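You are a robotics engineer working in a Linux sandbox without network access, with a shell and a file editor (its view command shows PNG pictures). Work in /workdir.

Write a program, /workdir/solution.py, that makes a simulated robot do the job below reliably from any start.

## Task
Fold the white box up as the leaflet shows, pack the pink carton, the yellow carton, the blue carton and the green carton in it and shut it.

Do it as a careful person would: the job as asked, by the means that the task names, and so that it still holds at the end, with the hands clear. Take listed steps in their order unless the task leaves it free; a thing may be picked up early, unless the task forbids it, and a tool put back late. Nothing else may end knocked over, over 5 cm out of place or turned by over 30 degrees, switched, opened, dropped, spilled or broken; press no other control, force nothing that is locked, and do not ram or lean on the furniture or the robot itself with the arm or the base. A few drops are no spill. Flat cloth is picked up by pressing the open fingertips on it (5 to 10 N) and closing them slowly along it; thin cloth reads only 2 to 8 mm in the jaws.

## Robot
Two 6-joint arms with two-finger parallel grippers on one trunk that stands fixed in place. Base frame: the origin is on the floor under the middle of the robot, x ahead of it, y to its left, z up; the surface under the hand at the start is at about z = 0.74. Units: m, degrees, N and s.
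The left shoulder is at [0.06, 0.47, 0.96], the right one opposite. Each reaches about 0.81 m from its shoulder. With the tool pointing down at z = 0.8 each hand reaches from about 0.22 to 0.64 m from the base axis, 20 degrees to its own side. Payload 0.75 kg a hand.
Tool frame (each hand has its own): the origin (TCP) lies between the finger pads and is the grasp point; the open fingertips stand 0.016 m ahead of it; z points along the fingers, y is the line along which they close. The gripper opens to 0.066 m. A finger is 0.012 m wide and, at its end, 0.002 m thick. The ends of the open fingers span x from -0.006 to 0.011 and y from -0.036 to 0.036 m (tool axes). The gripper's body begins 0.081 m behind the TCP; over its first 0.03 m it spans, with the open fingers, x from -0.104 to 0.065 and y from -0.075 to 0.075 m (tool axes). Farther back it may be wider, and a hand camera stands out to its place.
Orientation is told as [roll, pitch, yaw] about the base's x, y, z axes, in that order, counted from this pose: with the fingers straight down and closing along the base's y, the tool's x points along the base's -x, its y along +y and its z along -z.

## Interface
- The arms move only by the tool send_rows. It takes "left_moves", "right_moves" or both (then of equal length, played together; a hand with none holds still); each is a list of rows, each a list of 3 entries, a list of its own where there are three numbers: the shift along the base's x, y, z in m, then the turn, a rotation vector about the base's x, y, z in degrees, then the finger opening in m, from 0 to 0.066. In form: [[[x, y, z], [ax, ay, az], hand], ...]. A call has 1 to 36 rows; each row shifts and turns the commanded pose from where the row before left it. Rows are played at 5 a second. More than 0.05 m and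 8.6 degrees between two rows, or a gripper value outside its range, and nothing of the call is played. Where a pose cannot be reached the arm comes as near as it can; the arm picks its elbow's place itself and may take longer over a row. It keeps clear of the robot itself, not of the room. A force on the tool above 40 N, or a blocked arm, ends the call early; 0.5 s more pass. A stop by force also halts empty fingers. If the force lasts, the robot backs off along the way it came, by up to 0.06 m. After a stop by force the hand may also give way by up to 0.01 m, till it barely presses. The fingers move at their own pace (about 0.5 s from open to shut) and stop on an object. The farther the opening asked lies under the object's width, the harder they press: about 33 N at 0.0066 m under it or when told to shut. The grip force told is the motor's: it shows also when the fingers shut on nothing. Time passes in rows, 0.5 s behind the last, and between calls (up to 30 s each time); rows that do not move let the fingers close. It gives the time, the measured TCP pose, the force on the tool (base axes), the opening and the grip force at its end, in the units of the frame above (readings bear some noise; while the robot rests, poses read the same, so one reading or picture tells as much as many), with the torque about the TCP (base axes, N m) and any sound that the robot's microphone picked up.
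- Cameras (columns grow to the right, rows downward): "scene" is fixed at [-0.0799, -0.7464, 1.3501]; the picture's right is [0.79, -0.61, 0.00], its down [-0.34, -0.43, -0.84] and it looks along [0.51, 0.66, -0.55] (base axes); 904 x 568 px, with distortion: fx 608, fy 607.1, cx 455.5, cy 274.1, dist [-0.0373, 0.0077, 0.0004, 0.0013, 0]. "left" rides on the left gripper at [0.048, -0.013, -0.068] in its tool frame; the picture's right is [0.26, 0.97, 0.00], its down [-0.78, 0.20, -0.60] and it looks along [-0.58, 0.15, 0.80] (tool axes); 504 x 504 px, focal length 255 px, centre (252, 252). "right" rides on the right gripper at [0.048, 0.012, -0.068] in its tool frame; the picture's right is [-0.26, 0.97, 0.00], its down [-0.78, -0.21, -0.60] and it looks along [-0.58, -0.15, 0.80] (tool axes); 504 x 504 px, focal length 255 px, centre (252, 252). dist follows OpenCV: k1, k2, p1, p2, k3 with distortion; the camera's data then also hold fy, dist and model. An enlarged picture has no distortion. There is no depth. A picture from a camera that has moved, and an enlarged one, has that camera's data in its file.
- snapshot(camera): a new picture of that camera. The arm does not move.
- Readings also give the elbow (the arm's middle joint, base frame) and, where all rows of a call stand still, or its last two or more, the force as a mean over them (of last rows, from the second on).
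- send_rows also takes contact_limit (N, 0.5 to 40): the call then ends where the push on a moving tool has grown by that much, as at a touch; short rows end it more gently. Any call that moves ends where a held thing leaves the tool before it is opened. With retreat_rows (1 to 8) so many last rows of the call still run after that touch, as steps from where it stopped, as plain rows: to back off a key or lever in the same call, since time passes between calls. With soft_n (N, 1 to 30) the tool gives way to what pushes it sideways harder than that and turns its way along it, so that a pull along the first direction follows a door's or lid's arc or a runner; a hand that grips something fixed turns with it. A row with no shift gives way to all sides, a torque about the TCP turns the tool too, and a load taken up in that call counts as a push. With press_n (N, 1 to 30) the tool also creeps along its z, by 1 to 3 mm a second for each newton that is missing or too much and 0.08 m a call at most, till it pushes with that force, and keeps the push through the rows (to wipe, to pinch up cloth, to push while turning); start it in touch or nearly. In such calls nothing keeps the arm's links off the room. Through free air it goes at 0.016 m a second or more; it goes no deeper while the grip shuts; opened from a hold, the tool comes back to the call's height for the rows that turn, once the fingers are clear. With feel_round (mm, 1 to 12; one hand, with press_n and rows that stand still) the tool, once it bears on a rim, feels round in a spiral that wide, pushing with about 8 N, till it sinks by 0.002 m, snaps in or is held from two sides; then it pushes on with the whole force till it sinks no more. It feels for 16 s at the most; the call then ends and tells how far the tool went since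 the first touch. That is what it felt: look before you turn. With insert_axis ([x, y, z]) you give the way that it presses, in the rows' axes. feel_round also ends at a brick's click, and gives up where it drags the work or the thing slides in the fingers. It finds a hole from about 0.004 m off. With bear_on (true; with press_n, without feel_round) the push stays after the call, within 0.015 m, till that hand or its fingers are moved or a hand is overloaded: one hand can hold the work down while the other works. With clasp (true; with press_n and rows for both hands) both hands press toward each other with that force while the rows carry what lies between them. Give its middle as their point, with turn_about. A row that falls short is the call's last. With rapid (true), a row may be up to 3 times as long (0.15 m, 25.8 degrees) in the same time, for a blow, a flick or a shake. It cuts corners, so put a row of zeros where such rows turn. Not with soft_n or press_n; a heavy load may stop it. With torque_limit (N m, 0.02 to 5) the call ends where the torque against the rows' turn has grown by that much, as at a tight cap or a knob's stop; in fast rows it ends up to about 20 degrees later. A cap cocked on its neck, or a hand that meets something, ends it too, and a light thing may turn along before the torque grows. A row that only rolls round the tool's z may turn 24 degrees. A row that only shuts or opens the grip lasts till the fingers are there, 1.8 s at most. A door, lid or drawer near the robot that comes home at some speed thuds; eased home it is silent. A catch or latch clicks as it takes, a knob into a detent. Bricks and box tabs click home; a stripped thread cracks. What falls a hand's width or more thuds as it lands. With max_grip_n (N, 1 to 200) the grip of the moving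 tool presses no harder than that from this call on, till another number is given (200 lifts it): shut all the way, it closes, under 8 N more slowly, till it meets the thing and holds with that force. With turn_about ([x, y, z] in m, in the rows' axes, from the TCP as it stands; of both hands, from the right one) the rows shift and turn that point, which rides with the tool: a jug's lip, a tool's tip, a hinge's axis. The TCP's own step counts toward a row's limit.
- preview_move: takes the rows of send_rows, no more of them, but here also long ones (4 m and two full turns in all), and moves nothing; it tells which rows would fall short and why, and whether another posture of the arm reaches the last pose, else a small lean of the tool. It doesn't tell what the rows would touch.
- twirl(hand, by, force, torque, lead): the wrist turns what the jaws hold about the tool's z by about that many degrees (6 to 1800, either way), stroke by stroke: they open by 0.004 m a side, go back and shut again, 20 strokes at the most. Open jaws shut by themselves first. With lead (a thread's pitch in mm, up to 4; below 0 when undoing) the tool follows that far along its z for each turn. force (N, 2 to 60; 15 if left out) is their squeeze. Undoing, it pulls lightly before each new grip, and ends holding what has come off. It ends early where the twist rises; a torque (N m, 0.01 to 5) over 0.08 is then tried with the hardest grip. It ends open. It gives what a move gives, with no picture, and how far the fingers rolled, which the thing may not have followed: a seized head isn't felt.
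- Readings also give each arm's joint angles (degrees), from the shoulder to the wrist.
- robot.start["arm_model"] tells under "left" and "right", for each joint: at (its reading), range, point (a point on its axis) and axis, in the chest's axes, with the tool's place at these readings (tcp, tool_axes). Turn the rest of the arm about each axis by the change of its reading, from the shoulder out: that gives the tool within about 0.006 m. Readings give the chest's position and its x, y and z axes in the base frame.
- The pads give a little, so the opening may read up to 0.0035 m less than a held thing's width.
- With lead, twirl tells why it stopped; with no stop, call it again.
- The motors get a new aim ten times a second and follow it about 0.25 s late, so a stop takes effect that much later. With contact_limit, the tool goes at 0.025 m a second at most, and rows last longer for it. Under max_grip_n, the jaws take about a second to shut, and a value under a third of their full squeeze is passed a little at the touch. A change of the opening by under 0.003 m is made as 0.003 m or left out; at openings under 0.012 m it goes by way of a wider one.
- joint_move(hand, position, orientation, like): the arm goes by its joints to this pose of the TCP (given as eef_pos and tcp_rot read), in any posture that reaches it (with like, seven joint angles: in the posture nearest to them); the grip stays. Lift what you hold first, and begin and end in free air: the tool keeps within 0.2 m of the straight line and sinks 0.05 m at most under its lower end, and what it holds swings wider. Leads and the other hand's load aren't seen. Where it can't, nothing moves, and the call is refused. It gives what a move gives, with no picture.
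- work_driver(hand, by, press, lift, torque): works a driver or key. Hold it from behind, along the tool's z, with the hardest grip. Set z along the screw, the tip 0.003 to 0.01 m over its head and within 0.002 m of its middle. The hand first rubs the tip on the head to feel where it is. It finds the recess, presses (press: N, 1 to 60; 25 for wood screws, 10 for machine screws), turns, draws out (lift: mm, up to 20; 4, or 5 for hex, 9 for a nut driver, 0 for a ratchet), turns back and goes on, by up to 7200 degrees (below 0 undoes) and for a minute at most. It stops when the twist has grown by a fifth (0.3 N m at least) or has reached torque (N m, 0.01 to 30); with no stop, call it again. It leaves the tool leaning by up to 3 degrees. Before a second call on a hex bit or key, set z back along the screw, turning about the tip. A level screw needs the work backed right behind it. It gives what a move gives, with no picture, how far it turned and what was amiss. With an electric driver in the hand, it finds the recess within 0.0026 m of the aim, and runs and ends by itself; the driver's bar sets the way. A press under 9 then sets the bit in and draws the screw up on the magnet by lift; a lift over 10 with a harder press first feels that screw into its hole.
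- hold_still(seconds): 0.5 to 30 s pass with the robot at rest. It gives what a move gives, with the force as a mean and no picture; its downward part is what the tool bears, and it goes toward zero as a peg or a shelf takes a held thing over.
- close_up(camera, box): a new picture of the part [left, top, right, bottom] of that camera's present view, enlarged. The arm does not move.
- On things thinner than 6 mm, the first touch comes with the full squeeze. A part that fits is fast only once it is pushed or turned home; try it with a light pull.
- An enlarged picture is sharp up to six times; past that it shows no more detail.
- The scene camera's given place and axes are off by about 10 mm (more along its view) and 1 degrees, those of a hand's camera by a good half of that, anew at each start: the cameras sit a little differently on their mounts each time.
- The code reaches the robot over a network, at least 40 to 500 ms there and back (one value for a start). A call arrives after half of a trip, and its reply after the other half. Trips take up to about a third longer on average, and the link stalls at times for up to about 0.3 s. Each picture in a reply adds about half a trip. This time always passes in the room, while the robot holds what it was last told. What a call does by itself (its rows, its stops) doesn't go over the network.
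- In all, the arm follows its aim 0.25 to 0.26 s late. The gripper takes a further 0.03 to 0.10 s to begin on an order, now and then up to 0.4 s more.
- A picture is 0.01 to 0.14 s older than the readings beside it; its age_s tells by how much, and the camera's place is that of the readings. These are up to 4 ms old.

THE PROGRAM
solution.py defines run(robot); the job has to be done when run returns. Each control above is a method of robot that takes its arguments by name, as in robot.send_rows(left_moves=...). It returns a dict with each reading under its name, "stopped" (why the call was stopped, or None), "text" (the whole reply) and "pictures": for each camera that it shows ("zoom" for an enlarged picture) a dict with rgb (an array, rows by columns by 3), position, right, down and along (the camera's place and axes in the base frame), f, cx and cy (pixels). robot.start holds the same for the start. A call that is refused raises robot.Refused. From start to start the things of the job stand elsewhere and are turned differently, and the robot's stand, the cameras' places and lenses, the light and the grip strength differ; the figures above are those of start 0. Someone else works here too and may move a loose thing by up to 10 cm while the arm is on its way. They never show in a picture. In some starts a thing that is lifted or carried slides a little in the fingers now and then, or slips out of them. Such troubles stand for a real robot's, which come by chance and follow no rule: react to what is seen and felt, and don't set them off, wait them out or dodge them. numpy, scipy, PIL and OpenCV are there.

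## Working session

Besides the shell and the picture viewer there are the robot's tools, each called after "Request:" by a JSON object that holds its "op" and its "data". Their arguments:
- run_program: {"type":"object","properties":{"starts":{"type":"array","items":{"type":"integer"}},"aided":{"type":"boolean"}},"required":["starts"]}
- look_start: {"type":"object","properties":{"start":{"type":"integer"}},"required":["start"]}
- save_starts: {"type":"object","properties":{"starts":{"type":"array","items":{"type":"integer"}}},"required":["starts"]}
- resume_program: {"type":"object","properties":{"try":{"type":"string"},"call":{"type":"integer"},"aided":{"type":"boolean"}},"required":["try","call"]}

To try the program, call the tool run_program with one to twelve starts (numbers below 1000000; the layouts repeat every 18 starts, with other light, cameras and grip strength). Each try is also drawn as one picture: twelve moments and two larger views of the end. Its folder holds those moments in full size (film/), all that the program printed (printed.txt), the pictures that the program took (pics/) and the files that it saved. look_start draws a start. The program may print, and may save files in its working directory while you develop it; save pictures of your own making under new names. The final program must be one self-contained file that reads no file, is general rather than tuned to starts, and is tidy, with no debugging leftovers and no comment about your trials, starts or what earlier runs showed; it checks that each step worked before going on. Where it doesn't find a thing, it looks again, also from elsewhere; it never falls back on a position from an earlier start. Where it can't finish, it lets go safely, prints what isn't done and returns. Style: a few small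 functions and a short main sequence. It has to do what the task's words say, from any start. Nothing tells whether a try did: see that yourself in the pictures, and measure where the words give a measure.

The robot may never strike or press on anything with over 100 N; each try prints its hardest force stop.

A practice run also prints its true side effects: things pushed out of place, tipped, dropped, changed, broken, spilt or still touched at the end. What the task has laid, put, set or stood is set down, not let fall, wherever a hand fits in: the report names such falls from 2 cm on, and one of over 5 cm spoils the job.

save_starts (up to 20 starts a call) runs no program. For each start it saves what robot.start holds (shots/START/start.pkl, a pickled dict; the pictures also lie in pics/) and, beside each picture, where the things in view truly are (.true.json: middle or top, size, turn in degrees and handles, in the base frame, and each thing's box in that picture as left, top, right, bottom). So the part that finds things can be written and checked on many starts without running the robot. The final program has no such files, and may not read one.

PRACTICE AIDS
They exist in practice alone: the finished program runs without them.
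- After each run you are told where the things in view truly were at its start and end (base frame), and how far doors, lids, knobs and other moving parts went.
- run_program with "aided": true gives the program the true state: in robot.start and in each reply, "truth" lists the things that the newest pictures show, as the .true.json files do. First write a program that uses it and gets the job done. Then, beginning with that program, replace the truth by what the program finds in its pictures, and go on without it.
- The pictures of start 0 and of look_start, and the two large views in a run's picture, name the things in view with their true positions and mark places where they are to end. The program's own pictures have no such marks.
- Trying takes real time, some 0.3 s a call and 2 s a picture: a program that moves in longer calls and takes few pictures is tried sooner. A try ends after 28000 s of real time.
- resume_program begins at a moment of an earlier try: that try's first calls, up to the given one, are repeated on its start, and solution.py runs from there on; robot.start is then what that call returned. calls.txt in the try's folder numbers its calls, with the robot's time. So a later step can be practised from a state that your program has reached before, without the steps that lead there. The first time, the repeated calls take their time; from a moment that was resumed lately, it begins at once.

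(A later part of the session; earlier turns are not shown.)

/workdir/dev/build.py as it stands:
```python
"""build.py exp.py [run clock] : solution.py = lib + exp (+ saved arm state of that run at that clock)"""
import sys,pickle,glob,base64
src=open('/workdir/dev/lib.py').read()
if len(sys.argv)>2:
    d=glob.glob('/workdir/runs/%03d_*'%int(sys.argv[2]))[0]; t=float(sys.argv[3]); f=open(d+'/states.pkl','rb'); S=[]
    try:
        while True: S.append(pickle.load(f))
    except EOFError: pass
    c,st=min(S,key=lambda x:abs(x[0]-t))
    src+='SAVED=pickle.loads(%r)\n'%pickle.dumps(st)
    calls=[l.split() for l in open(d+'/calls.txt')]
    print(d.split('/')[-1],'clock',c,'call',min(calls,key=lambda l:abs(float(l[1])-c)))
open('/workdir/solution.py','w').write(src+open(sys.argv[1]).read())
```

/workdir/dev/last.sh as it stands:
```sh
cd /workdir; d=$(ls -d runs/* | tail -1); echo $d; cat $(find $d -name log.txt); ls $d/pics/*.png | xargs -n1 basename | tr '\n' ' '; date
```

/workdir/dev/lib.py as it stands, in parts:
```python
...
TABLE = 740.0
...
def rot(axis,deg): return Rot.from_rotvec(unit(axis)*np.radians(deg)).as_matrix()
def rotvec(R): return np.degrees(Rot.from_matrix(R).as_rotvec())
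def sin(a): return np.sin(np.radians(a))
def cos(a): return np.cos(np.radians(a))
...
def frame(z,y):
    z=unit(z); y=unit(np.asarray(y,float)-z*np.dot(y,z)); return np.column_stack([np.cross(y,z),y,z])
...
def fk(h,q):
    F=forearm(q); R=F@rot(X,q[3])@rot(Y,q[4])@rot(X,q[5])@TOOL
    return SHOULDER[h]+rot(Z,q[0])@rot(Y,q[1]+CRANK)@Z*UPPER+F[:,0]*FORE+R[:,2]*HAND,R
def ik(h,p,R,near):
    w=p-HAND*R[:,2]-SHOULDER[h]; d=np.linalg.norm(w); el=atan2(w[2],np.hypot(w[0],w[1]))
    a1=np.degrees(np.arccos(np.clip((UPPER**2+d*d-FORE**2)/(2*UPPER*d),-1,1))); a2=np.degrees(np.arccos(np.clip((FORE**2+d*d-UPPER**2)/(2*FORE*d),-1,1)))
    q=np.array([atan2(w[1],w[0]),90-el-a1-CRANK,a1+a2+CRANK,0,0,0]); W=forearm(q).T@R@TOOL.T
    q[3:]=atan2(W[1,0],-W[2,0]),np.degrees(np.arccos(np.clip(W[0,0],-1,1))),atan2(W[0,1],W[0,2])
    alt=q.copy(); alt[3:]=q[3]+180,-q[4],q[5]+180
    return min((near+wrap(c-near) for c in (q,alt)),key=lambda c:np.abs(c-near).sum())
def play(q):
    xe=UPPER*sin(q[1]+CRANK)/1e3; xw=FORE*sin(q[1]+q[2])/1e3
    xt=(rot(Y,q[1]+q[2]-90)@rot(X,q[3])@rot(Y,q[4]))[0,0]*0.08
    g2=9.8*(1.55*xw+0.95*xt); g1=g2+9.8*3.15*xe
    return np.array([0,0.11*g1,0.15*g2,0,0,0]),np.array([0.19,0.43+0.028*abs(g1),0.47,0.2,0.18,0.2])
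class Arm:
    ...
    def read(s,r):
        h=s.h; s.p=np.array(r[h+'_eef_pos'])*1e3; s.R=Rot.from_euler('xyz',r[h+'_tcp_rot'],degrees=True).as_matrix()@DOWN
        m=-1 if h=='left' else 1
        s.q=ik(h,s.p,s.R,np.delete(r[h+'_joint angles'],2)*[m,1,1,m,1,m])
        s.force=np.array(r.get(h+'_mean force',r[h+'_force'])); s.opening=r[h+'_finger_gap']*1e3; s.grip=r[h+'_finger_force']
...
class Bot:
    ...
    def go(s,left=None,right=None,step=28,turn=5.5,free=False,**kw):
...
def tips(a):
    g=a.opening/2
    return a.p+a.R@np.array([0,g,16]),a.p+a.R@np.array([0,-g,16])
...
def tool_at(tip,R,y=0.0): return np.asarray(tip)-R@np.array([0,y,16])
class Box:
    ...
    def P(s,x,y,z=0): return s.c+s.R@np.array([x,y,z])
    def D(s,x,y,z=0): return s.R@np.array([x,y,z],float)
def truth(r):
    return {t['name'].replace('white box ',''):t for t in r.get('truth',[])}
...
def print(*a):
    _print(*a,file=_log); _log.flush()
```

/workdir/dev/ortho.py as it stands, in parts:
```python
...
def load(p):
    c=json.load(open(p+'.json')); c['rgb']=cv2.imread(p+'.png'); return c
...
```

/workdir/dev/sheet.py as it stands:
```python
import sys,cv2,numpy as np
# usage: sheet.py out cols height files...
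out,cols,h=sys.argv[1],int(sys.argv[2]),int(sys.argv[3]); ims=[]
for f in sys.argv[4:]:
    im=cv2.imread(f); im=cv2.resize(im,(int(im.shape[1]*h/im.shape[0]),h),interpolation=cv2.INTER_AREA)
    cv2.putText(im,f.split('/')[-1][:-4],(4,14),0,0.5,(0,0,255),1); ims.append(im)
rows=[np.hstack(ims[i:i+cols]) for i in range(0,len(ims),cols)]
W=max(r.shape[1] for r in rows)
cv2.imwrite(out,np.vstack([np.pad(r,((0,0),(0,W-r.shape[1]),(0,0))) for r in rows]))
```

```bash
cd /workdir; dev/last.sh
```

```text
runs/017_start10
down out 56.9 2.6 in -9.0 2.0 roll -0.5 F [ 0.6 -9.9 26.3] gap 65.9 0.1 ang 7.8 -0.0 -289
STOPPED stopped in row 2 (right hand): the force on the tool passed its limit at 43 N (the readings are from after the stop); the commanded pose is now the measured one []
pinch out 45.7 3.1 in -9.3 2.5 roll -0.7 F [ 0.2 -1.1  6.8] gap 55.0 0.3 ang 7.8 0.0 -289
roll out 42.8 8.5 in -7.8 2.9 roll -6.3 F [ -1.2 -10.   25.8] gap 50.9 9.2 ang 13.5 0.0 -288
roll out 41.9 12.4 in -8.0 3.5 roll -10.1 F [-0.1 -7.6 20.2] gap 50.7 8.7 ang 18.1 0.0 -288
SET out 55.6 6.8 in -10.2 5.0 roll -1.5 F [ 0.3 -1.4 -0.5] gap 65.8 0.0 ang 9.6 0.0 -291
down out 56.3 3.7 in -9.6 2.2 roll -1.3 F [-0.8 -9.1 24.9] gap 65.9 0.1 ang 9.6 -0.0 -291
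pinch out 41.7 3.5 in -9.3 2.5 roll -1.1 F [-1.9 -9.9 27.2] gap 51.0 1.1 ang 9.6 -0.0 -291
roll out 38.8 13.7 in -9.4 3.4 roll -12.1 F [ -2.  -12.1  33.9] gap 49.4 9.7 ang 22.6 -0.0 -291
roll out 35.2 21.0 in -10.3 4.2 roll -20.3 F [-0.8 -7.8 25.9] gap 48.6 9.5 ang 32.3 -0.0 -290
SET out 56.1 4.7 in -9.7 3.3 roll -1.2 F [-0.4 -1.7 -0.1] gap 65.8 0.0 ang 11.6 0.0 -292
down out 56.4 3.5 in -9.5 2.1 roll -1.2 F [-0.3 -9.4 22.9] gap 65.9 0.4 ang 11.6 -0.0 -292
pinch out 45.8 3.2 in -9.1 2.2 roll -1.0 F [ -1.3 -11.6  26.3] gap 54.9 0.8 ang 11.6 -0.0 -292
roll out 35.6 18.8 in -9.5 4.2 roll -17.9 F [-4.1 -8.7 24.8] gap 47.4 6.9 ang 28.7 -0.0 -291
roll out 31.0 26.7 in -5.3 5.3 roll -30.4 F [ 1.  -2.1 19.5] gap 42.1 9.6 ang 39.6 -0.0 -291
SET out 56.4 4.9 in -9.4 3.3 roll -1.4 F [-0.2 -1.9 -0.6] gap 65.8 0.0 ang 15.8 0.0 -298
down out 57.0 3.9 in -8.8 2.4 roll -1.3 F [-0.9 -7.7 23.7] gap 65.8 0.0 ang 11.6 -0.1 -298
pinch out 43.5 3.4 in -8.0 2.4 roll -1.1 F [-0.8 -7.5 24.9] gap 51.5 0.3 ang 9.7 -0.6 -297
roll out 30.6 19.6 in -8.8 4.2 roll -21.4 F [-2.2 -2.5 20.2] gap 42.4 0.2 ang 9.7 -0.5 -297
roll out 17.7 23.7 in -7.8 5.3 roll -35.8 F [-0.8  2.7 14.4] gap 31.4 0.0 ang 11.3 -0.4 -295
SET out 55.8 4.9 in -10.0 3.7 roll -1.1 F [ 0.2 -1.7 -0.3] gap 65.9 0.0 ang 13.1 -0.0 -300
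down out 56.7 3.6 in -9.2 2.4 roll -1.1 F [-1.1 -9.7 26.7] gap 65.9 0.1 ang 4.7 -0.7 -300
pinch out 45.8 3.4 in -8.7 2.2 roll -1.3 F [-0.8 -9.7 29.1] gap 54.6 0.5 ang 2.7 -1.1 -299
roll out 31.0 22.4 in -9.3 4.7 roll -23.7 F [-2.9 -2.  19.3] gap 44.0 0.0 ang 3.5 -1.2 -298
roll out 19.0 26.9 in -5.7 6.1 roll -40.1 F [-0.3  1.7 16.6] gap 32.3 0.0 ang 6.2 -0.6 -293
SET out 56.2 5.5 in -9.6 4.1 roll -1.2 F [ 0.2 -1.1 -0.5] gap 65.9 0.2 ang 11.0 0.0 -303
down out 57.3 3.5 in -8.6 2.1 roll -1.2 F [-0.  -9.9 26.5] gap 65.9 0.0 ang 0.7 -1.0 -303
pinch out 43.8 3.3 in -8.2 2.1 roll -1.3 F [ -1.6 -11.1  32.5] gap 52.0 0.1 ang 0.7 -1.0 -303
roll out 30.2 21.8 in -9.2 4.5 roll -23.7 F [-2.7 -3.4 19.6] gap 43.0 0.0 ang 0.7 -1.1 -301
roll out 17.0 26.5 in -7.7 5.9 roll -39.8 F [-0.3  3.1 11.6] gap 32.2 0.0 ang 0.7 -1.0 -299
SET out 56.5 5.8 in -9.4 4.3 roll -1.3 F [-0.1 -1.7  1.1] gap 65.9 0.0 ang 8.0 -0.0 -304
    box ([0.323, -0.133, 0.741], -169.0, 0) llw=1.1 lf=8.0
045_right.png 053_right.png 062_right.png 070_right.png 078_right.png 087_right.png 095_right.png 098_right.png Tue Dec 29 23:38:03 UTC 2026
```

```bash
cd /workdir; sed -n 50,60p runs/017*/calls.txt; python3 - <<'EOF'
import json,glob
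f=sorted(glob.glob('/workdir/shots/10/pics/*scene*.true.json'))
print(f)
for t in json.load(open(f[0]))[:40] if isinstance(json.load(open(f[0])),list) else json.load(open(f[0])).items():
    if 'front wall' in str(t)[:60]: print(t)
EOF
python3 dev/sheet.py pics/s.png 3 400 runs/017*/pics/0{62,70}_right.png runs/017*/film/*05*
```

```text
50 60.9 s send_rows
51 61.7 s send_rows
52 62.4 s send_rows
53 63.4 s send_rows
54 64.8 s send_rows
55 66.5 s send_rows
56 66.5 s snapshot
57 69.1 s send_rows
58 70.0 s send_rows
59 70.8 s send_rows
60 71.9 s send_rows
['/workdir/shots/10/pics/000_scene.true.json']
```

View /workdir/pics/s.png

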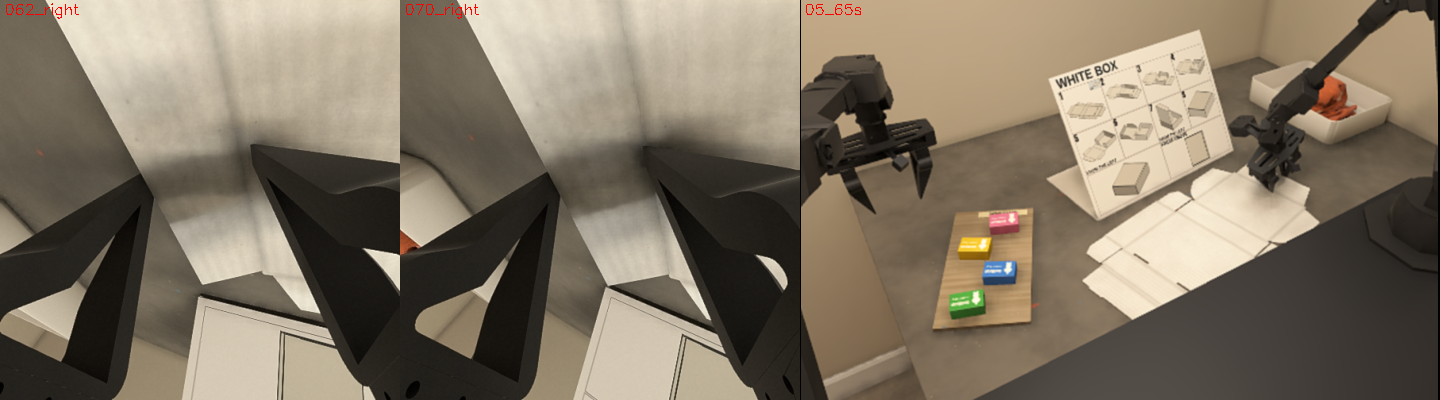

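```bash
cd /workdir; cat > dev/e12.py <<'EOF'
def run(robot):
    b=Bot(robot); a=b.Rt; sg=-1; name='lid flap'; a.frozen=False
    def locate():
        r=robot.snapshot(camera='right'); t=truth(r)['white box']; B=Box(t['centre'],t['yaw']); return B.P(0,287.5+2,1.5),B.D(0,1),truth(r)[name]['now']
    C,u,th=locate(); ax=np.cross(Z,u)
    RR=lambda r:rot(ax,r)@frame(-Z,sg*u)
    def rep(tag):
        o,i=tips(a)[::sg]; T=truth(b.r); t=T.get('white box')
        print(tag,'t',b.r['clock'],'out %.1f %.1f in %.1f %.1f'%((o-C)@u,o[2]-TABLE,(i-C)@u,i[2]-TABLE),'roll %.1f'%(rotvec(a.R@RR(0).T)@ax),'F',np.array([a.force@u,a.force@ax,a.force[2]]),'gap %.1f'%a.opening,a.grip,'ang',T.get(name,{}).get('now'),T.get('lid',{}).get('now'),t and '%.0f %.0f'%((np.array(t['centre'])*1e3-C)@u,t['centre'][2]*1e3-TABLE))
        return T.get(name,{}).get('now')
    def O(s,z,r,g): return (tool_at(C+u*s+Z*(z-1.5),RR(r),sg*g/2),RR(r),g)
    def G(th,rad,g): return (tool_at(C+rad*(u*cos(th)+Z*sin(th)),RR(90-th)),RR(90-th),g)
    b.go(right=[O(60,30,10,50),O(58,12,42,40)],free=True)
    b.go(right=[O(55,3.5,42,40),O(30,3.5,42,40)],step=6); rep('under')
    robot.snapshot(camera='right')
    b.go(right=[O(28,6,42,25),O(25,10,42,12),G(45,28,0)]); rep('grip')
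    robot.snapshot(camera='right')
    rad=28
    for top,hold in ((60,0),(75,0),(90,0),(90,8),(110,0),(130,0),(135,8)):
        b.go(right=[G(t,rad,0) for t in np.arange(max(45,th+10),top,5)]+[G(top,rad,0)]); rep('fold')
        if hold: b.r=robot.hold_still(seconds=hold); rep('held')
        b.go(right=[G(t,rad,0) for t in np.arange(top,max(44,top-30),-5)]+[G(max(45,top-30),rad,0),G(max(45,top-30),rad,60)]); rep('open')
        b.go(right=[G(max(45,top-30),rad+40,60)]); rep('SET')
        b.r=robot.hold_still(seconds=2); rep('later')
        C,u,th=locate(); ax=np.cross(Z,u)
        t=max(th,45); rad=max(12,rad-8)
        if th<40: b.go(right=[O(44*cos(th)+8,44*sin(th)-8,42,40),O(26*cos(th),max(3.5,26*sin(th)-10),42,40),G(45,26,8),G(45,26,0)],step=8); rad=26
        else: b.go(right=[G(t,50,40),G(t,rad,40),G(t,rad,0)])
        rep('regrip')
    b.go(right=[(None,None,60)]); rep('end')
EOF
python3 dev/build.py dev/e12.py 17 69.1
```

```text
017_start10 clock 69.1 call ['57', '69.1', 's', 'send_rows']
```

Request:
{"op": "resume_program", "data": {"try": "017_start10", "call": 57, "aided": true}}

```text
start 10: the program ran to its end; ended at 192 s after 51 calls; force stops 1, the hardest at 43 N; side effects: none; picture: runs/018_start10/film.png
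truly, at the start (base frame, m): white box middle [0.31, -0.148, 0.741], turned -167.0 degrees; pink carton middle [0.562, 0.123, 0.76], turned 68.0 degrees; white box inside top [0.311, -0.149, 0.743], turned -167.0 degrees; yellow carton middle [0.523, 0.198, 0.76], turned 58.0 degrees; blue carton middle [0.44, 0.183, 0.76], turned 61.0 degrees; green carton middle [0.401, 0.258, 0.76], turned 71.0 degrees; order board middle [0.49, 0.186, 0.744], turned 64.0 degrees; white box front wall middle [0.285, -0.042, 0.741], turned to -0.0 degrees (shut 90.0, open 0.0); white box left front ear middle [0.405, -0.014, 0.741], turned to -0.0 degrees (shut 90.0, open 0.0); white box wall top middle [0.278, -0.013, 0.741], turned to -0.0 degrees (shut 90.0, open 0.0); white box inner wall middle [0.271, 0.015, 0.741], turned to -0.0 degrees (shut 90.0, open 0.0); white box left side middle [0.43, -0.119, 0.741], turned to 0.0 degrees (shut 90.0, open 0.0); white box right side middle [0.191, -0.176, 0.741], turned to 0.0 degrees (shut 90.0, open 0.0); white box left back ear middle [0.455, -0.224, 0.741], turned to 0.0 degrees (shut 90.0, open 0.0); white box back wall middle [0.336, -0.253, 0.741], turned to -0.0 degrees (shut 90.0, open 0.0); box leaflet middle [0.609, -0.245, 0.873], turned -83.0 degrees
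truly, at the end (base frame, m): white box middle [0.339, -0.07, 0.742], turned 179.0 degrees; pink carton middle [0.562, 0.124, 0.76], turned 68.0 degrees; white box inside top [0.339, -0.072, 0.743], turned 179.0 degrees; yellow carton middle [0.523, 0.199, 0.76], turned 58.0 degrees; blue carton middle [0.44, 0.184, 0.76], turned 61.0 degrees; green carton middle [0.401, 0.259, 0.76], turned 71.0 degrees; white box lid flap middle [0.336, -0.362, 0.763], turned to 77.4 degrees (shut 90.0, open 0.0); white box lid middle [0.337, -0.281, 0.741], turned to 0.0 degrees (shut 90.0, open 0.0); white box left lid wing middle [0.449, -0.286, 0.742], turned to 1.1 degrees (shut 90.0, open 0.0); white box right lid wing middle [0.225, -0.283, 0.742], turned to 0.1 degrees (shut 90.0, open 0.0); white box back wall middle [0.338, -0.178, 0.742], turned to -0.0 degrees (shut 90.0, open 0.0); white box left back ear middle [0.461, -0.179, 0.742], turned to 0.0 degrees (shut 90.0, open 0.0); order board middle [0.491, 0.187, 0.744], turned 64.0 degrees; box leaflet middle [0.609, -0.245, 0.873], turned -83.0 degrees; white box left side middle [0.462, -0.071, 0.742], turned to 0.8 degrees (shut 90.0, open 0.0); white box right side middle [0.216, -0.069, 0.742], turned to 0.0 degrees (shut 90.0, open 0.0)
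truly, parts that move: white box front wall turns from 90 (shut) to 0 (open) degrees: -0 at the start, -0 to -0 on the way, -0 at the end; white box left front ear turns from 90 (shut) to 0 (open) degrees: -0 at the start, -0 to -0 on the way, 0 at the end; white box wall top turns from 90 (shut) to 0 (open) degrees: -0 at the start, -0 to -0 on the way, -0 at the end; white box inner wall turns from 90 (shut) to 0 (open) degrees: -0 at the start, -0 to -0 on the way, -0 at the end; white box left side turns from 90 (shut) to 0 (open) degrees: 0 at the start, 0 to 0.9 on the way, 0.8 at the end; white box right side turns from 90 (shut) to 0 (open) degrees: 0 at the start, 0 to 0 on the way, 0 at the end; white box left back ear turns from 90 (shut) to 0 (open) degrees: 0 at the start, 0 to 0 on the way, 0 at the end; white box back wall turns from 90 (shut) to 0 (open) degrees: -0 at the start, -0.1 to 1.1 on the way, -0 at the end
```

```bash
cd /workdir; dev/last.sh
```

```text
runs/018_start10
under t 73.4 out 29.6 3.3 in 0.8 29.4 roll 42.2 F [ 1.3  2.7 -2.7] gap 38.9 0.1 ang 15.8 0.2 -294 2
grip t 75.2 out 26.2 15.0 in 15.5 25.8 roll 45.1 F [-1.4 -1.   0.3] gap 15.2 0.3 ang 15.9 1.2 -300 2
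fold t 76.7 out 15.2 24.0 in 11.9 25.9 roll 30.0 F [ 1.1  3.1 -2. ] gap 3.8 8.9 ang 20.7 1.9 -312 2
open t 78.9 out 41.1 -1.2 in -1.3 41.0 roll 44.9 F [-1.4 -2.1  1. ] gap 59.8 0.0 ang 17.8 0.1 -305 2
SET t 79.8 out 68.7 26.8 in 26.5 69.2 roll 45.2 F [-0.   0.4 -1.9] gap 59.8 0.0 ang 17.8 0.1 -305 2
later t 82.4 out 68.7 26.8 in 26.5 69.2 roll 45.2 F [-0.   0.4 -1.9] gap 59.8 0.0 ang 17.8 0.1 -305 2
regrip t 87.3 out 21.1 17.7 in 18.2 20.7 roll 45.1 F [-1.2 -1.8  0.6] gap 4.2 9.6 ang 19.6 1.6 -303 2
STOPPED stopped in row 7 (right hand): the held thing left the tool; the commanded pose is now the measured one []
fold t 89.5 out 8.8 25.4 in 8.8 25.4 roll 14.8 F [ 0.2  1.9 -1. ] gap 0.0 25.9 ang 17.4 0.0 -321 2
open t 92.1 out 40.0 -1.3 in -2.0 41.1 roll 45.2 F [-0.8 -4.1  3.3] gap 59.7 0.0 ang 17.4 0.0 -321 2
SET t 93.1 out 68.4 26.0 in 26.0 68.5 roll 45.1 F [-0.7 -0.8 -2.1] gap 60.0 0.1 ang 17.4 0.0 -321 2
later t 95.7 out 68.4 26.0 in 26.0 68.5 roll 45.1 F [-0.7 -0.8 -2.1] gap 60.0 0.1 ang 17.4 0.0 -321 2
regrip t 100.7 out 19.9 18.7 in 18.2 20.4 roll 45.0 F [-0.4 -1.   0.9] gap 2.4 33.0 ang 21.0 1.4 -305 3
STOPPED stopped in row 7 (right hand): the held thing left the tool; the commanded pose is now the measured one []
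fold t 102.5 out 9.0 25.2 in 9.0 25.2 roll 20.1 F [ 0.3  1.8 -2.1] gap 0.0 25.8 ang 17.7 0.1 -316 2
open t 105.7 out 39.5 8.6 in -12.2 38.5 roll 30.0 F [-0.9 -1.7  1.2] gap 59.7 0.1 ang 17.7 0.1 -316 2
SET t 106.6 out 58.4 43.0 in 6.6 72.8 roll 29.9 F [-0.7 -0.2 -2.2] gap 59.7 0.1 ang 17.7 0.1 -316 2
later t 109.2 out 58.4 43.0 in 6.6 72.8 roll 29.9 F [-0.7 -0.2 -2.2] gap 59.7 0.1 ang 17.7 0.1 -316 2
regrip t 114.1 out 21.4 16.9 in 18.2 20.1 roll 44.9 F [ 0.3 -1.5  0.8] gap 4.5 10.1 ang 29.7 1.5 -294 2
fold t 117.2 out 11.1 30.8 in 4.2 30.8 roll -0.6 F [ 4.1 -1.2 10.7] gap 6.9 12.1 ang 65.0 0.0 -295 2
held t 125.8 out 11.1 30.8 in 4.2 30.8 roll -0.6 F [ 4.1 -1.2 10.7] gap 6.9 12.1 ang 65.4 0.0 -295 2
open t 128.5 out 39.7 7.7 in -12.5 38.2 roll 30.3 F [-0.6 -2.5  1.3] gap 60.5 0.2 ang 35.3 0.0 -295 2
SET t 129.5 out 60.1 42.1 in 7.6 72.2 roll 29.9 F [ 0.2 -1.  -2. ] gap 60.5 0.1 ang 35.3 0.0 -295 2
later t 132.1 out 60.1 42.1 in 7.6 72.2 roll 29.9 F [ 0.2 -1.  -2. ] gap 60.5 0.1 ang 35.3 0.0 -295 2
regrip t 137.7 out 19.5 18.5 in 18.0 20.1 roll 45.0 F [ 0.  -2.6  1.7] gap 2.2 11.0 ang 42.6 0.3 -288 3
fold t 141.1 out -9.6 30.4 in -11.8 29.6 roll -20.2 F [-0.1 -0.4 10.2] gap 2.4 11.7 ang 107.5 0.0 -288 2
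open t 144.1 out 34.6 23.0 in -24.5 33.3 roll 9.9 F [-0.8  1.7 -0.5] gap 60.0 0.0 ang 53.8 0.0 -288 2
SET t 145.0 out 41.7 60.4 in -17.4 70.6 roll 9.8 F [-0.1 -0.8 -2.1] gap 60.0 0.1 ang 53.8 0.0 -288 2
later t 147.6 out 41.7 60.4 in -17.4 70.6 roll 9.8 F [-0.1 -0.8 -2.1] gap 60.0 0.1 ang 53.8 0.0 -288 2
regrip t 152.3 out 11.1 12.7 in 9.4 13.9 roll 36.3 F [ 0.3 -0.8  6.8] gap 2.1 32.9 ang 50.8 -0.0 -289 2
fold t 156.1 out -10.7 19.5 in -12.5 17.9 roll -40.3 F [0.  0.  4.7] gap 2.4 10.7 ang 127.7 0.0 -285 2
open t 158.6 out 29.5 24.8 in -30.0 13.6 roll -10.7 F [ 0.4  1.7 -1.7] gap 60.5 0.1 ang 65.4 0.0 -284 2
SET t 159.6 out 21.2 64.2 in -38.3 53.2 roll -10.5 F [ 0.5 -0.  -2.2] gap 60.5 0.2 ang 65.4 0.0 -284 2
later t 162.2 out 21.2 64.2 in -38.3 53.2 roll -10.5 F [ 0.5 -0.  -2.2] gap 60.5 0.2 ang 65.4 0.0 -284 2
regrip t 167.2 out 6.0 10.0 in 4.2 10.8 roll 24.3 F [ 0.2 -0.8  5.6] gap 1.9 33.1 ang 63.3 0.0 -288 2
fold t 170.6 out -7.6 13.3 in -9.3 11.6 roll -45.3 F [-0.1 -0.4  5.1] gap 2.4 11.5 ang 132.8 0.0 -285 2
held t 179.2 out -7.6 13.3 in -9.3 11.6 roll -45.3 F [-0.1 -0.4  5.1] gap 2.4 11.5 ang 133.4 0.0 -285 2
open t 181.8 out 29.1 20.3 in -28.1 4.1 roll -15.8 F [-0.6  1.3 -1.2] gap 59.5 0.0 ang 78.8 0.0 -285 2
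SET t 182.7 out 17.0 58.1 in -40.3 42.0 roll -15.7 F [ 0.7 -0.  -3.3] gap 59.5 0.0 ang 78.8 0.0 -285 2
later t 185.3 out 17.0 58.1 in -40.3 42.0 roll -15.7 F [ 0.7 -0.  -3.3] gap 59.5 0.0 ang 78.8 0.0 -285 2
regrip t 190.7 out 4.2 10.5 in 1.7 11.0 roll 10.7 F [-1.2 -0.   2.5] gap 2.6 11.3 ang 77.4 0.0 -288 2
end t 191.9 out 32.6 5.2 in -26.1 16.3 roll 10.7 F [-0.1  0.1  0.8] gap 59.7 0.0 ang 77.4 0.0 -288 2
074_right.png 078_right.png 080_right.png 086_right.png 094_right.png 102_right.png 111_right.png 119_right.png 126_right.png 135_right.png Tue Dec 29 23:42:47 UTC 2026
```

```bash
cd /workdir; tail -3 runs/018*/calls.txt; cat > dev/e13.py <<'EOF'
def run(robot):
    b=Bot(robot); a=b.Rt; sg=-1; name='lid flap'; a.frozen=False
    def locate():
        r=robot.snapshot(camera='right'); t=truth(r)['white box']; B=Box(t['centre'],t['yaw']); return B.P(0,287.5+1,1.5),B.D(0,1),truth(r)[name]['now']
    C,u,th=locate(); ax=np.cross(Z,u)
    RR=lambda r:rot(ax,r)@frame(-Z,sg*u)
    def rep(tag):
        T=truth(b.r)
        print(tag,'t',b.r['clock'],'F',np.array([a.force@u,a.force@ax,a.force[2]]),'M %.2f'%(np.array(b.r['right_moment'])@ax),'gap %.1f'%a.opening,a.grip,'ang',T.get(name,{}).get('now'))
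        return T.get(name,{}).get('now')
    def G(th,rad,g): return (tool_at(C+rad*(u*cos(th)+Z*sin(th)),RR(90-th)),RR(90-th),g)
    rad=11
    for top,hold in ((135,0),(135,8),(135,20),(135,30),(135,60)):
        b.go(right=[G(th,rad,0)],max_grip_n=200)
        b.go(right=[G(t,rad,0) for t in np.arange(th+5,top,5)]+[G(top,rad,0)]); rep('fold')
        while hold>0: b.r=robot.hold_still(seconds=min(30,hold)); rep('held'); hold-=30
        b.go(right=[G(t,rad,0) for t in np.arange(top,94,-5)]+[G(95,rad,50)]); th=rep('SET')
        b.go(right=[G(th,rad,50)])
        C,u,th=locate(); ax=np.cross(Z,u)
    for i in range(3): b.r=robot.hold_still(seconds=20); rep('later')
    for back in (70,50,30):
        b.go(right=[G(th,rad,50),G(th,rad,0)])
        b.go(right=[G(t,rad,0) for t in np.arange(th,max(back,44),-5)]+[G(max(back,45),rad,0)]); rep('back')
        b.go(right=[G(t,rad,0) for t in np.arange(max(back,45),th-15,5)]+[G(th-15,rad,50)]); th=rep('SET')
EOF
python3 dev/build.py dev/e13.py 18 191.9
```

```text
106 185.4 s snapshot
107 190.7 s send_rows
108 191.9 s send_rows
018_start10 clock 191.9 call ['108', '191.9', 's', 'send_rows']
```

Request:
{"op": "resume_program", "data": {"try": "018_start10", "call": 108, "aided": true}}

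```text
start 10: the program ran to its end; ended at 428 s after 43 calls; force stops 0; side effects: none; picture: runs/019_start10/film.png
truly, at the start (base frame, m): white box middle [0.31, -0.148, 0.741], turned -167.0 degrees; pink carton middle [0.562, 0.123, 0.76], turned 68.0 degrees; white box inside top [0.311, -0.149, 0.743], turned -167.0 degrees; yellow carton middle [0.523, 0.198, 0.76], turned 58.0 degrees; blue carton middle [0.44, 0.183, 0.76], turned 61.0 degrees; green carton middle [0.401, 0.258, 0.76], turned 71.0 degrees; order board middle [0.49, 0.186, 0.744], turned 64.0 degrees; white box front wall middle [0.285, -0.042, 0.741], turned to -0.0 degrees (shut 90.0, open 0.0); white box left front ear middle [0.405, -0.014, 0.741], turned to -0.0 degrees (shut 90.0, open 0.0); white box wall top middle [0.278, -0.013, 0.741], turned to -0.0 degrees (shut 90.0, open 0.0); white box inner wall middle [0.271, 0.015, 0.741], turned to -0.0 degrees (shut 90.0, open 0.0); white box left side middle [0.43, -0.119, 0.741], turned to 0.0 degrees (shut 90.0, open 0.0); white box right side middle [0.191, -0.176, 0.741], turned to 0.0 degrees (shut 90.0, open 0.0); white box left back ear middle [0.455, -0.224, 0.741], turned to 0.0 degrees (shut 90.0, open 0.0); white box back wall middle [0.336, -0.253, 0.741], turned to -0.0 degrees (shut 90.0, open 0.0); box leaflet middle [0.609, -0.245, 0.873], turned -83.0 degrees
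truly, at the end (base frame, m): white box middle [0.352, -0.095, 0.742], turned 170.0 degrees; pink carton middle [0.562, 0.124, 0.76], turned 68.0 degrees; white box inside top [0.351, -0.096, 0.743], turned 170.0 degrees; yellow carton middle [0.523, 0.199, 0.76], turned 58.0 degrees; blue carton middle [0.44, 0.184, 0.76], turned 61.0 degrees; green carton middle [0.401, 0.259, 0.76], turned 71.0 degrees; white box lid flap middle [0.302, -0.388, 0.762], turned to 64.7 degrees (shut 90.0, open 0.0); white box lid middle [0.316, -0.303, 0.742], turned to -0.0 degrees (shut 90.0, open 0.0); white box left lid wing middle [0.426, -0.325, 0.742], turned to 1.1 degrees (shut 90.0, open 0.0); white box back wall middle [0.333, -0.201, 0.742], turned to 0.0 degrees (shut 90.0, open 0.0); white box left back ear middle [0.455, -0.222, 0.742], turned to 0.0 degrees (shut 90.0, open 0.0); order board middle [0.491, 0.187, 0.744], turned 64.0 degrees; white box left side middle [0.473, -0.116, 0.742], turned to 0.0 degrees (shut 90.0, open 0.0); white box right side middle [0.23, -0.074, 0.742], turned to 0.2 degrees (shut 90.0, open 0.0); white box inner wall middle [0.38, 0.07, 0.742], turned to 0.0 degrees (shut 90.0, open 0.0); box leaflet middle [0.621, -0.247, 0.873], turned -86.0 degrees
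truly, parts that move: white box front wall turns from 90 (shut) to 0 (open) degrees: -0 at the start, -0 to -0 on the way, -0 at the end; white box left front ear turns from 90 (shut) to 0 (open) degrees: -0 at the start, -0 to -0 on the way, 0 at the end; white box wall top turns from 90 (shut) to 0 (open) degrees: -0 at the start, -0 to -0 on the way, -0 at the end; white box inner wall turns from 90 (shut) to 0 (open) degrees: -0 at the start, -0 to -0 on the way, 0 at the end; white box left side turns from 90 (shut) to 0 (open) degrees: 0 at the start, 0 to 0.9 on the way, 0 at the end; white box right side turns from 90 (shut) to 0 (open) degrees: 0 at the start, 0 to 0.2 on the way, 0.2 at the end; white box left back ear turns from 90 (shut) to 0 (open) degrees: 0 at the start, 0 to 0 on the way, 0 at the end; white box back wall turns from 90 (shut) to 0 (open) degrees: -0 at the start, -0.1 to 1.1 on the way, 0 at the end
```

```bash
cd /workdir; dev/last.sh
```

```text
runs/019_start10
fold t 196.3 F [ 0.5 -1.5  4. ] M 0.10 gap 1.8 32.8 ang 134.2
SET t 199.1 F [-1.4  2.9 -2.1] M -0.03 gap 50.1 0.1 ang 79.1
fold t 204.6 F [ 0.4 -1.4  3.6] M 0.14 gap 1.8 33.3 ang 134.2
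held t 213.2 F [ 0.4 -1.4  3.6] M 0.12 gap 1.8 33.3 ang 134.6
SET t 216.0 F [-0.2  0.8 -1.7] M -0.03 gap 49.6 0.1 ang 80.1
fold t 221.3 F [ 0.4 -1.   4.7] M 0.15 gap 1.8 33.2 ang 134.1
held t 241.9 F [ 0.4 -1.   4.7] M 0.04 gap 1.8 33.2 ang 134.8
SET t 244.7 F [-0.7  2.1 -1.5] M -0.06 gap 49.8 0.0 ang 80.3
fold t 249.5 F [ 0.7 -1.1  3.8] M 0.13 gap 1.8 33.2 ang 134.1
held t 280.0 F [ 0.7 -1.1  3.8] M 0.02 gap 1.8 33.2 ang 134.8
SET t 283.0 F [-0.9  1.3 -1. ] M -0.07 gap 49.6 0.0 ang 80.3
fold t 287.9 F [ 0.7 -1.9  3.2] M 0.15 gap 1.8 33.0 ang 134.4
held t 318.4 F [ 0.7 -1.9  3.2] M 0.02 gap 1.8 33.0 ang 135.2
held t 349.0 F [ 0.7 -1.9  3.2] M -0.02 gap 1.8 33.0 ang 135.3
SET t 352.0 F [-1.1  1.4 -1.8] M -0.08 gap 49.8 0.0 ang 80.6
later t 373.8 F [-0.6  2.6 -1.9] M 0.01 gap 49.8 0.0 ang 80.6
later t 394.4 F [-0.6  2.6 -1.9] M 0.00 gap 49.8 0.0 ang 80.6
later t 414.9 F [-0.6  2.6 -1.9] M 0.00 gap 49.8 0.0 ang 80.6
back t 417.9 F [-0.4 -0.2  0.4] M -0.05 gap 1.9 32.7 ang 69.2
SET t 419.1 F [0.2 0.6 1.2] M -0.06 gap 49.9 0.0 ang 69.1
back t 422.1 F [ 1.  -1.6  1.6] M -0.15 gap 1.9 32.9 ang 49.3
SET t 423.2 F [-3.9  1.4  4.5] M 0.15 gap 48.6 0.1 ang 64.8
back t 426.7 F [ 0.2 -1.3 -0.1] M -0.15 gap 1.9 33.0 ang 44.6
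SET t 427.7 F [-6.   1.9 10.3] M 0.19 gap 47.8 0.1 ang 64.7
141_right.png 146_right.png 154_right.png 161_right.png 168_right.png 177_right.png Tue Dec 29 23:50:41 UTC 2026
```

```bash
cd /workdir
cat dev/maps.py; ls pics | head -40
```

```text
import pickle,numpy as np,cv2,json
tiles=[]
for s in range(18):
    d=pickle.load(open(f'shots/{s}/start.pkl','rb')); c=d['pictures']['scene']
    sc=280
    Y,X=np.meshgrid(np.arange(0.5,-0.75,-1/sc),np.arange(0.9,0.0,-1/sc))
    P=np.stack([X,Y,0*X+0.742],-1)-c['position']; z=P@c['along']; x=P@c['right']/z; y=P@c['down']/z
    r2=x*x+y*y; k=c['dist']; f=1+k[0]*r2+k[1]*r2*r2
    im=cv2.remap(c['rgb'][...,::-1].copy(),(c['cx']+c['f']*x*f).astype('f4'),(c['cy']+c['fy']*y*f).astype('f4'),cv2.INTER_LINEAR)
    for gx in np.arange(0.1,0.9,0.1):
        for gy in np.arange(-0.7,0.5,0.1):
            cv2.circle(im,(int((0.5-gy)*sc),int((0.9-gx)*sc)),2 if abs(gy)<0.01 or abs(gx-0.5)<0.01 else 1,(0,0,255),-1)
    cv2.putText(im,str(s),(4,18),0,0.7,(0,255,0),2); tiles.append(im)
tiles+= [tiles[0]*0]*2
cv2.imwrite('pics/s.png',np.vstack([np.hstack(tiles[i:i+4]) for i in range(0,20,4)]))
o.png
s.png
sheet0.png
sheet1.png
sheet2.png
```

```bash
cd /workdir; python3 - <<'EOF'
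import json,glob
d=json.load(open('shots/10/pics/000_scene.true.json'))
print(type(d), d.keys() if isinstance(d,dict) else len(d))
L=d if isinstance(d,list) else d[list(d.keys())[0]]
for t in L[:12]: print(t)
EOF
```

```text
<class 'dict'> dict_keys(['time_s', 'things'])Traceback (most recent call last):
  File "<stdin>", line 5, in <module>
TypeError: 'float' object is not subscriptable
```

```bash
cd /workdir; cat > dev/maps2.py <<'EOF'
import json,glob,numpy as np,cv2
HALF=[(0,-193.5),(35,-193.5),(35,-196.5),(71,-196.5),(71,-193.5),(90,-193.5),(93,-141.5),(96.5,-135),(96.5,-80),(98.5,-80),(98.5,-137),(138,-137),(148,-117),(149.5,-78),(149.5,78),(148,117),(138,137),(92,139),(137,190),(137,264),(92,281),(85.5,287.5),(74,331.5),(0,331.5)]
O=np.array(HALF+[(-x,y) for x,y in HALF[::-1]],float)
def R(a): a=np.radians(a); return np.array([[np.cos(a),-np.sin(a)],[np.sin(a),np.cos(a)]])
tiles=[];sc=0.3
px=lambda P:np.int32(np.stack([(450-np.array(P)[...,1])*sc,(850-np.array(P)[...,0])*sc],-1))
for s in range(18):
    T={}
    for f in glob.glob(f'shots/{s}/pics/*.true.json'):
        for t in json.load(open(f))['things']: T[t['name']]=t
    im=np.full((255,370,3),90,np.uint8)
    def rect(t,col):
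        w,h=np.array(t['size'][:2])*500; P=np.array([(-w,-h),(w,-h),(w,h),(-w,h)])@R(t['yaw']).T+np.array(t['centre'][:2])*1e3
        cv2.polylines(im,[px(P)],True,col,1); return P
    b=T['white box']; P=O@R(b['yaw']).T+np.array(b['centre'][:2])*1e3; cv2.fillPoly(im,[px(P)],(220,220,220))
    cv2.polylines(im,[px(np.array([(-96,-81),(96,-81),(96,81),(-96,81)])@R(b['yaw']).T+np.array(b['centre'][:2])*1e3)],True,(0,0,0),1)
    for n,t in T.items():
        if 'carton' in n and 'goal' not in n: rect(t,(255,0,255))
        elif n=='order board': rect(t,(0,200,255))
        elif n=='box leaflet': rect(t,(0,255,0))
        elif 'white box' not in n and 'goal' not in n and 'size' in t: rect(t,(255,128,0)); print(s,n,t['centre'],t['size'])
    cv2.line(im,tuple(px((175,450)).tolist()),tuple(px((175,-790)).tolist()),(0,0,255),1)
    for y in (470,-470): cv2.circle(im,tuple(px((60,y)).tolist()),int(590*sc),(255,255,0),1)
    cv2.putText(im,str(s),(4,18),0,0.7,(0,255,0),2); tiles.append(im)
tiles+=[tiles[0]*0]*2
cv2.imwrite('pics/s.png',np.vstack([np.hstack(tiles[i:i+4]) for i in range(0,20,4)]))
EOF
python3 dev/maps2.py | head
```

```text
(no output)
```

View /workdir/pics/s.png

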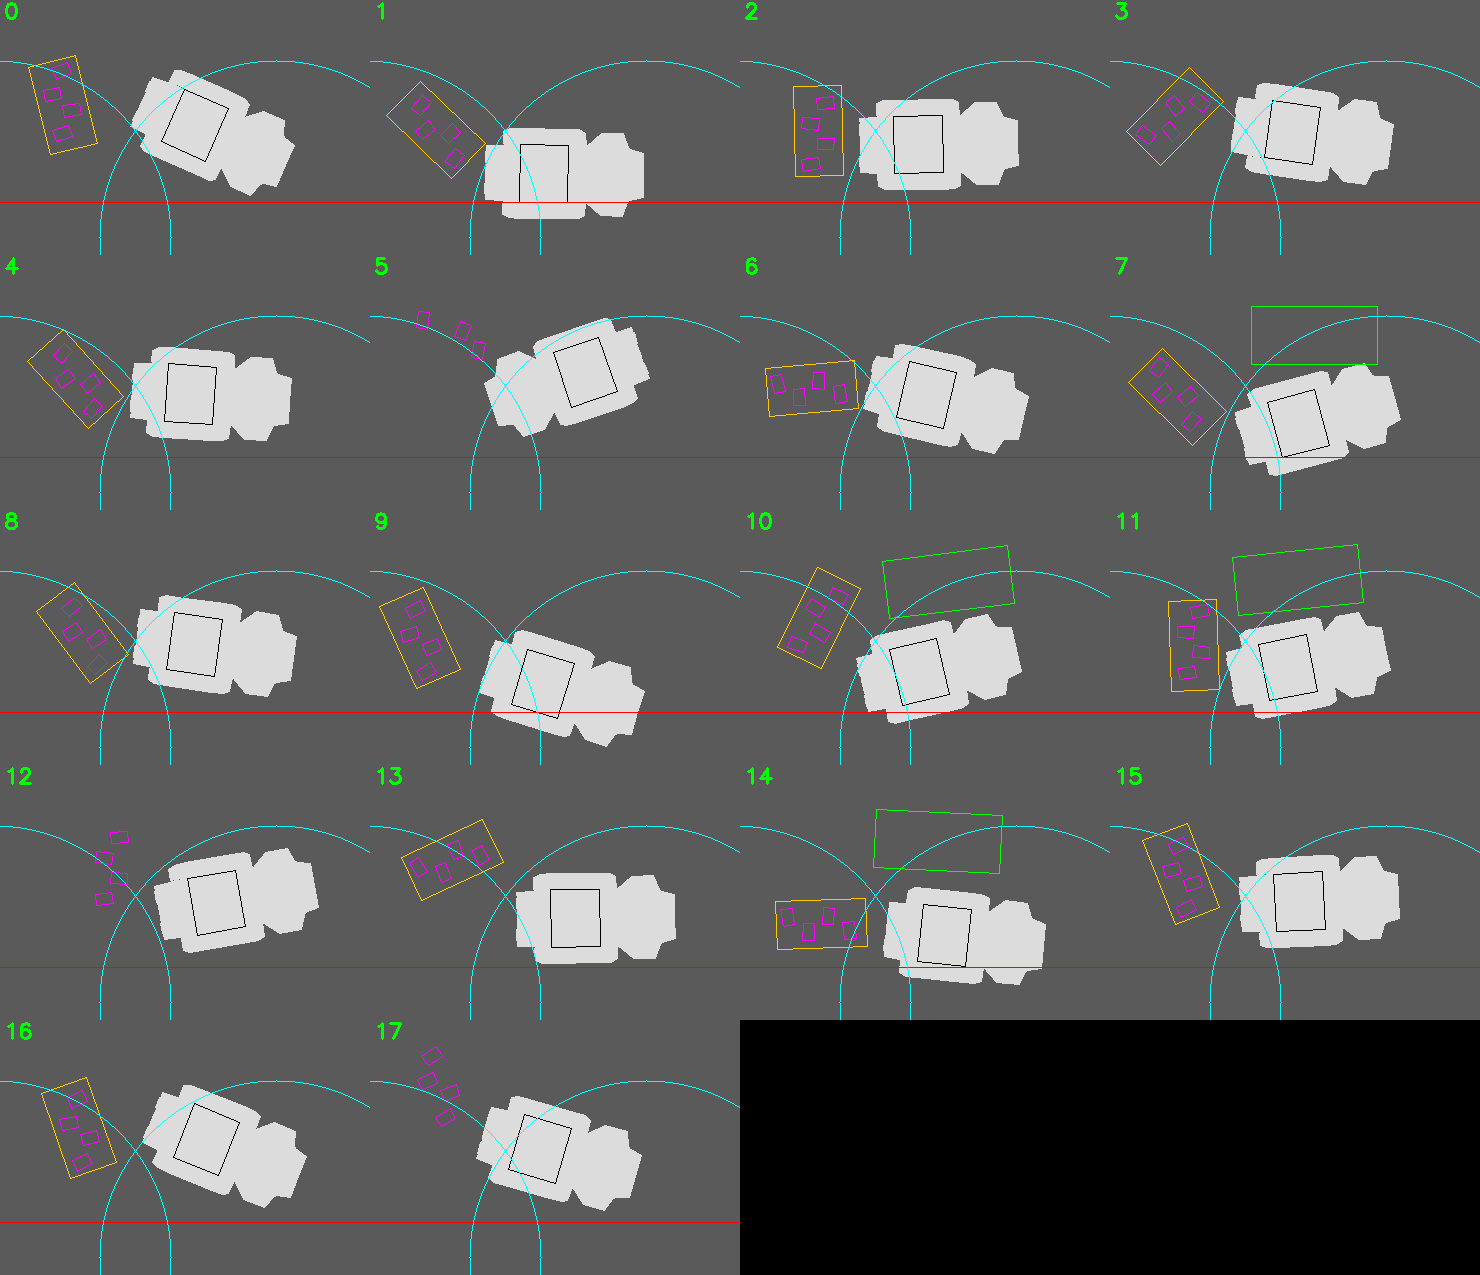

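```bash
cd /workdir; cat > dev/an2.py <<'EOF'
import pickle,glob,numpy as np
src=open('/workdir/dev/lib.py').read().split("_log=open")[0]; exec(src)
def jac(h,q):
    p,R=fk(h,q); J=np.zeros((6,6))
    for i in range(6):
        d=np.zeros(6); d[i]=1e-3; p1,R1=fk(h,q+d); J[:3,i]=(p1-p)/1e3/np.radians(1e-3); J[3:,i]=rotvec(R1@R.T)/1e-3
    return J
A=[];y=[]
for f in sorted(glob.glob('/workdir/runs/01[3-9]*/states.pkl')):
    f=open(f,'rb')
    try:
        while True:
            c,S=pickle.load(f); a=S['right']
            qc=ik('right',*a['aim'],a['q']); dq=np.radians(qc-a['q']); sag=np.radians(play(a['q'])[0])
            if np.abs(a['side']).sum()==0: continue
            Ji=np.linalg.inv(jac('right',a['q'])).T
            A.append(np.hstack([-(Ji*dq)[:3],-(Ji*sag)[:3][:,1:3]])); y.append(a['force'])
    except EOFError: pass
A=np.vstack(A);y=np.concatenate(y); k=np.linalg.lstsq(A,y,rcond=None)[0]; print(k,np.std(A@k-y),np.std(y),len(y))
EOF
python3 dev/an2.py
cat > dev/e14.py <<'EOF'
def run(robot):
    b=Bot(robot); a=b.Rt
    for name,R in (('y=+x',frame(-Z,X)),('y=-x',frame(-Z,-X)),('y=+y',frame(-Z,Y)),('y=-y',frame(-Z,-Y))):
        b.go(right=[(np.array([330,-200,900.]),R,66)])
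        for yy in (-200,):
            rows=[[[0,0,-0.14],[0,0,0],0.066]]+[[[-0.005,0,0],[0,0,0],0.066]]*35
            r=robot.preview_move(right_moves=rows); print(name,a.q,r['text'][:700])
        b.go(right=[(np.array([330,-200,900.]),frame(-Z,Y),66)])
EOF
python3 dev/build.py dev/e14.py
```

```text
[ 34.6 128.  -18.6 -19.2  74.2  10.3 151.6  84.6] 5.010284069744038 8.566346178562164 453
```

Request:
{"op": "run_program", "data": {"starts": [2], "aided": true}}

```text
start 2: the program ran to its end; ended at 29 s after 12 calls; force stops 0; side effects: none; picture: runs/020_start2/film.png
truly, at the start (base frame, m): white box middle [0.368, -0.145, 0.741], turned -179.0 degrees; pink carton middle [0.506, 0.165, 0.76], turned 95.0 degrees; white box inside top [0.369, -0.147, 0.743], turned -179.0 degrees; yellow carton middle [0.438, 0.214, 0.76], turned 85.0 degrees; blue carton middle [0.37, 0.164, 0.76], turned 88.0 degrees; green carton middle [0.302, 0.213, 0.76], turned 98.0 degrees; order board middle [0.414, 0.189, 0.744], turned 91.0 degrees; white box front wall middle [0.367, -0.037, 0.741], turned to -0.0 degrees (shut 90.0, open 0.0); white box right side middle [0.245, -0.147, 0.741], turned to 0.0 degrees (shut 90.0, open 0.0); white box wall top middle [0.367, -0.007, 0.741], turned to -0.0 degrees (shut 90.0, open 0.0); white box right front ear middle [0.244, -0.039, 0.741], turned to -0.0 degrees (shut 90.0, open 0.0); white box back wall middle [0.37, -0.253, 0.741], turned to -0.0 degrees (shut 90.0, open 0.0); white box inner wall middle [0.366, 0.022, 0.741], turned to -0.0 degrees (shut 90.0, open 0.0); white box right back ear middle [0.247, -0.254, 0.741], turned to 0.0 degrees (shut 90.0, open 0.0); white box left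 side middle [0.492, -0.144, 0.741], turned to 0.0 degrees (shut 90.0, open 0.0); white box left front ear middle [0.49, -0.036, 0.741], turned to -0.0 degrees (shut 90.0, open 0.0)
truly, at the end (base frame, m): white box middle [0.368, -0.145, 0.741], turned -179.0 degrees; pink carton middle [0.506, 0.165, 0.76], turned 95.0 degrees; white box inside top [0.369, -0.147, 0.743], turned -179.0 degrees; yellow carton middle [0.438, 0.214, 0.76], turned 85.0 degrees; blue carton middle [0.37, 0.164, 0.76], turned 88.0 degrees; green carton middle [0.302, 0.213, 0.76], turned 98.0 degrees; white box back wall middle [0.37, -0.253, 0.741], turned to -0.0 degrees (shut 90.0, open 0.0); white box right side middle [0.245, -0.147, 0.741], turned to 0.0 degrees (shut 90.0, open 0.0); white box right back ear middle [0.247, -0.254, 0.741], turned to 0.0 degrees (shut 90.0, open 0.0); white box front wall middle [0.367, -0.037, 0.741], turned to -0.0 degrees (shut 90.0, open 0.0); white box left side middle [0.492, -0.144, 0.741], turned to 0.0 degrees (shut 90.0, open 0.0); white box lid middle [0.371, -0.356, 0.741], turned to 0.0 degrees (shut 90.0, open 0.0); white box left back ear middle [0.493, -0.251, 0.741], turned to 0.0 degrees (shut 90.0, open 0.0); white box right front ear middle [0.244, -0.039, 0.741], turned to -0.0 degrees (shut 90.0, open 0.0); white box right lid wing middle [0.259, -0.361, 0.741], turned to 0.0 degrees (shut 90.0, open 0.0); order board middle [0.414, 0.189, 0.744], turned 91.0 degrees
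truly, parts that move: white box front wall turns from 90 (shut) to 0 (open) degrees: -0 at the start, -0 to -0 on the way, -0 at the end; white box right side turns from 90 (shut) to 0 (open) degrees: 0 at the start, 0 to 0 on the way, 0 at the end; white box wall top turns from 90 (shut) to 0 (open) degrees: -0 at the start, -0 to -0 on the way, -0 at the end; white box right front ear turns from 90 (shut) to 0 (open) degrees: -0 at the start, -0 to -0 on the way, -0 at the end; white box back wall turns from 90 (shut) to 0 (open) degrees: -0 at the start, -0 to -0 on the way, -0 at the end; white box inner wall turns from 90 (shut) to 0 (open) degrees: -0 at the start, -0 to -0 on the way, -0 at the end; white box right back ear turns from 90 (shut) to 0 (open) degrees: 0 at the start, 0 to 0 on the way, 0 at the end; white box left side turns from 90 (shut) to 0 (open) degrees: 0 at the start, 0 to 0 on the way, 0 at the end
```

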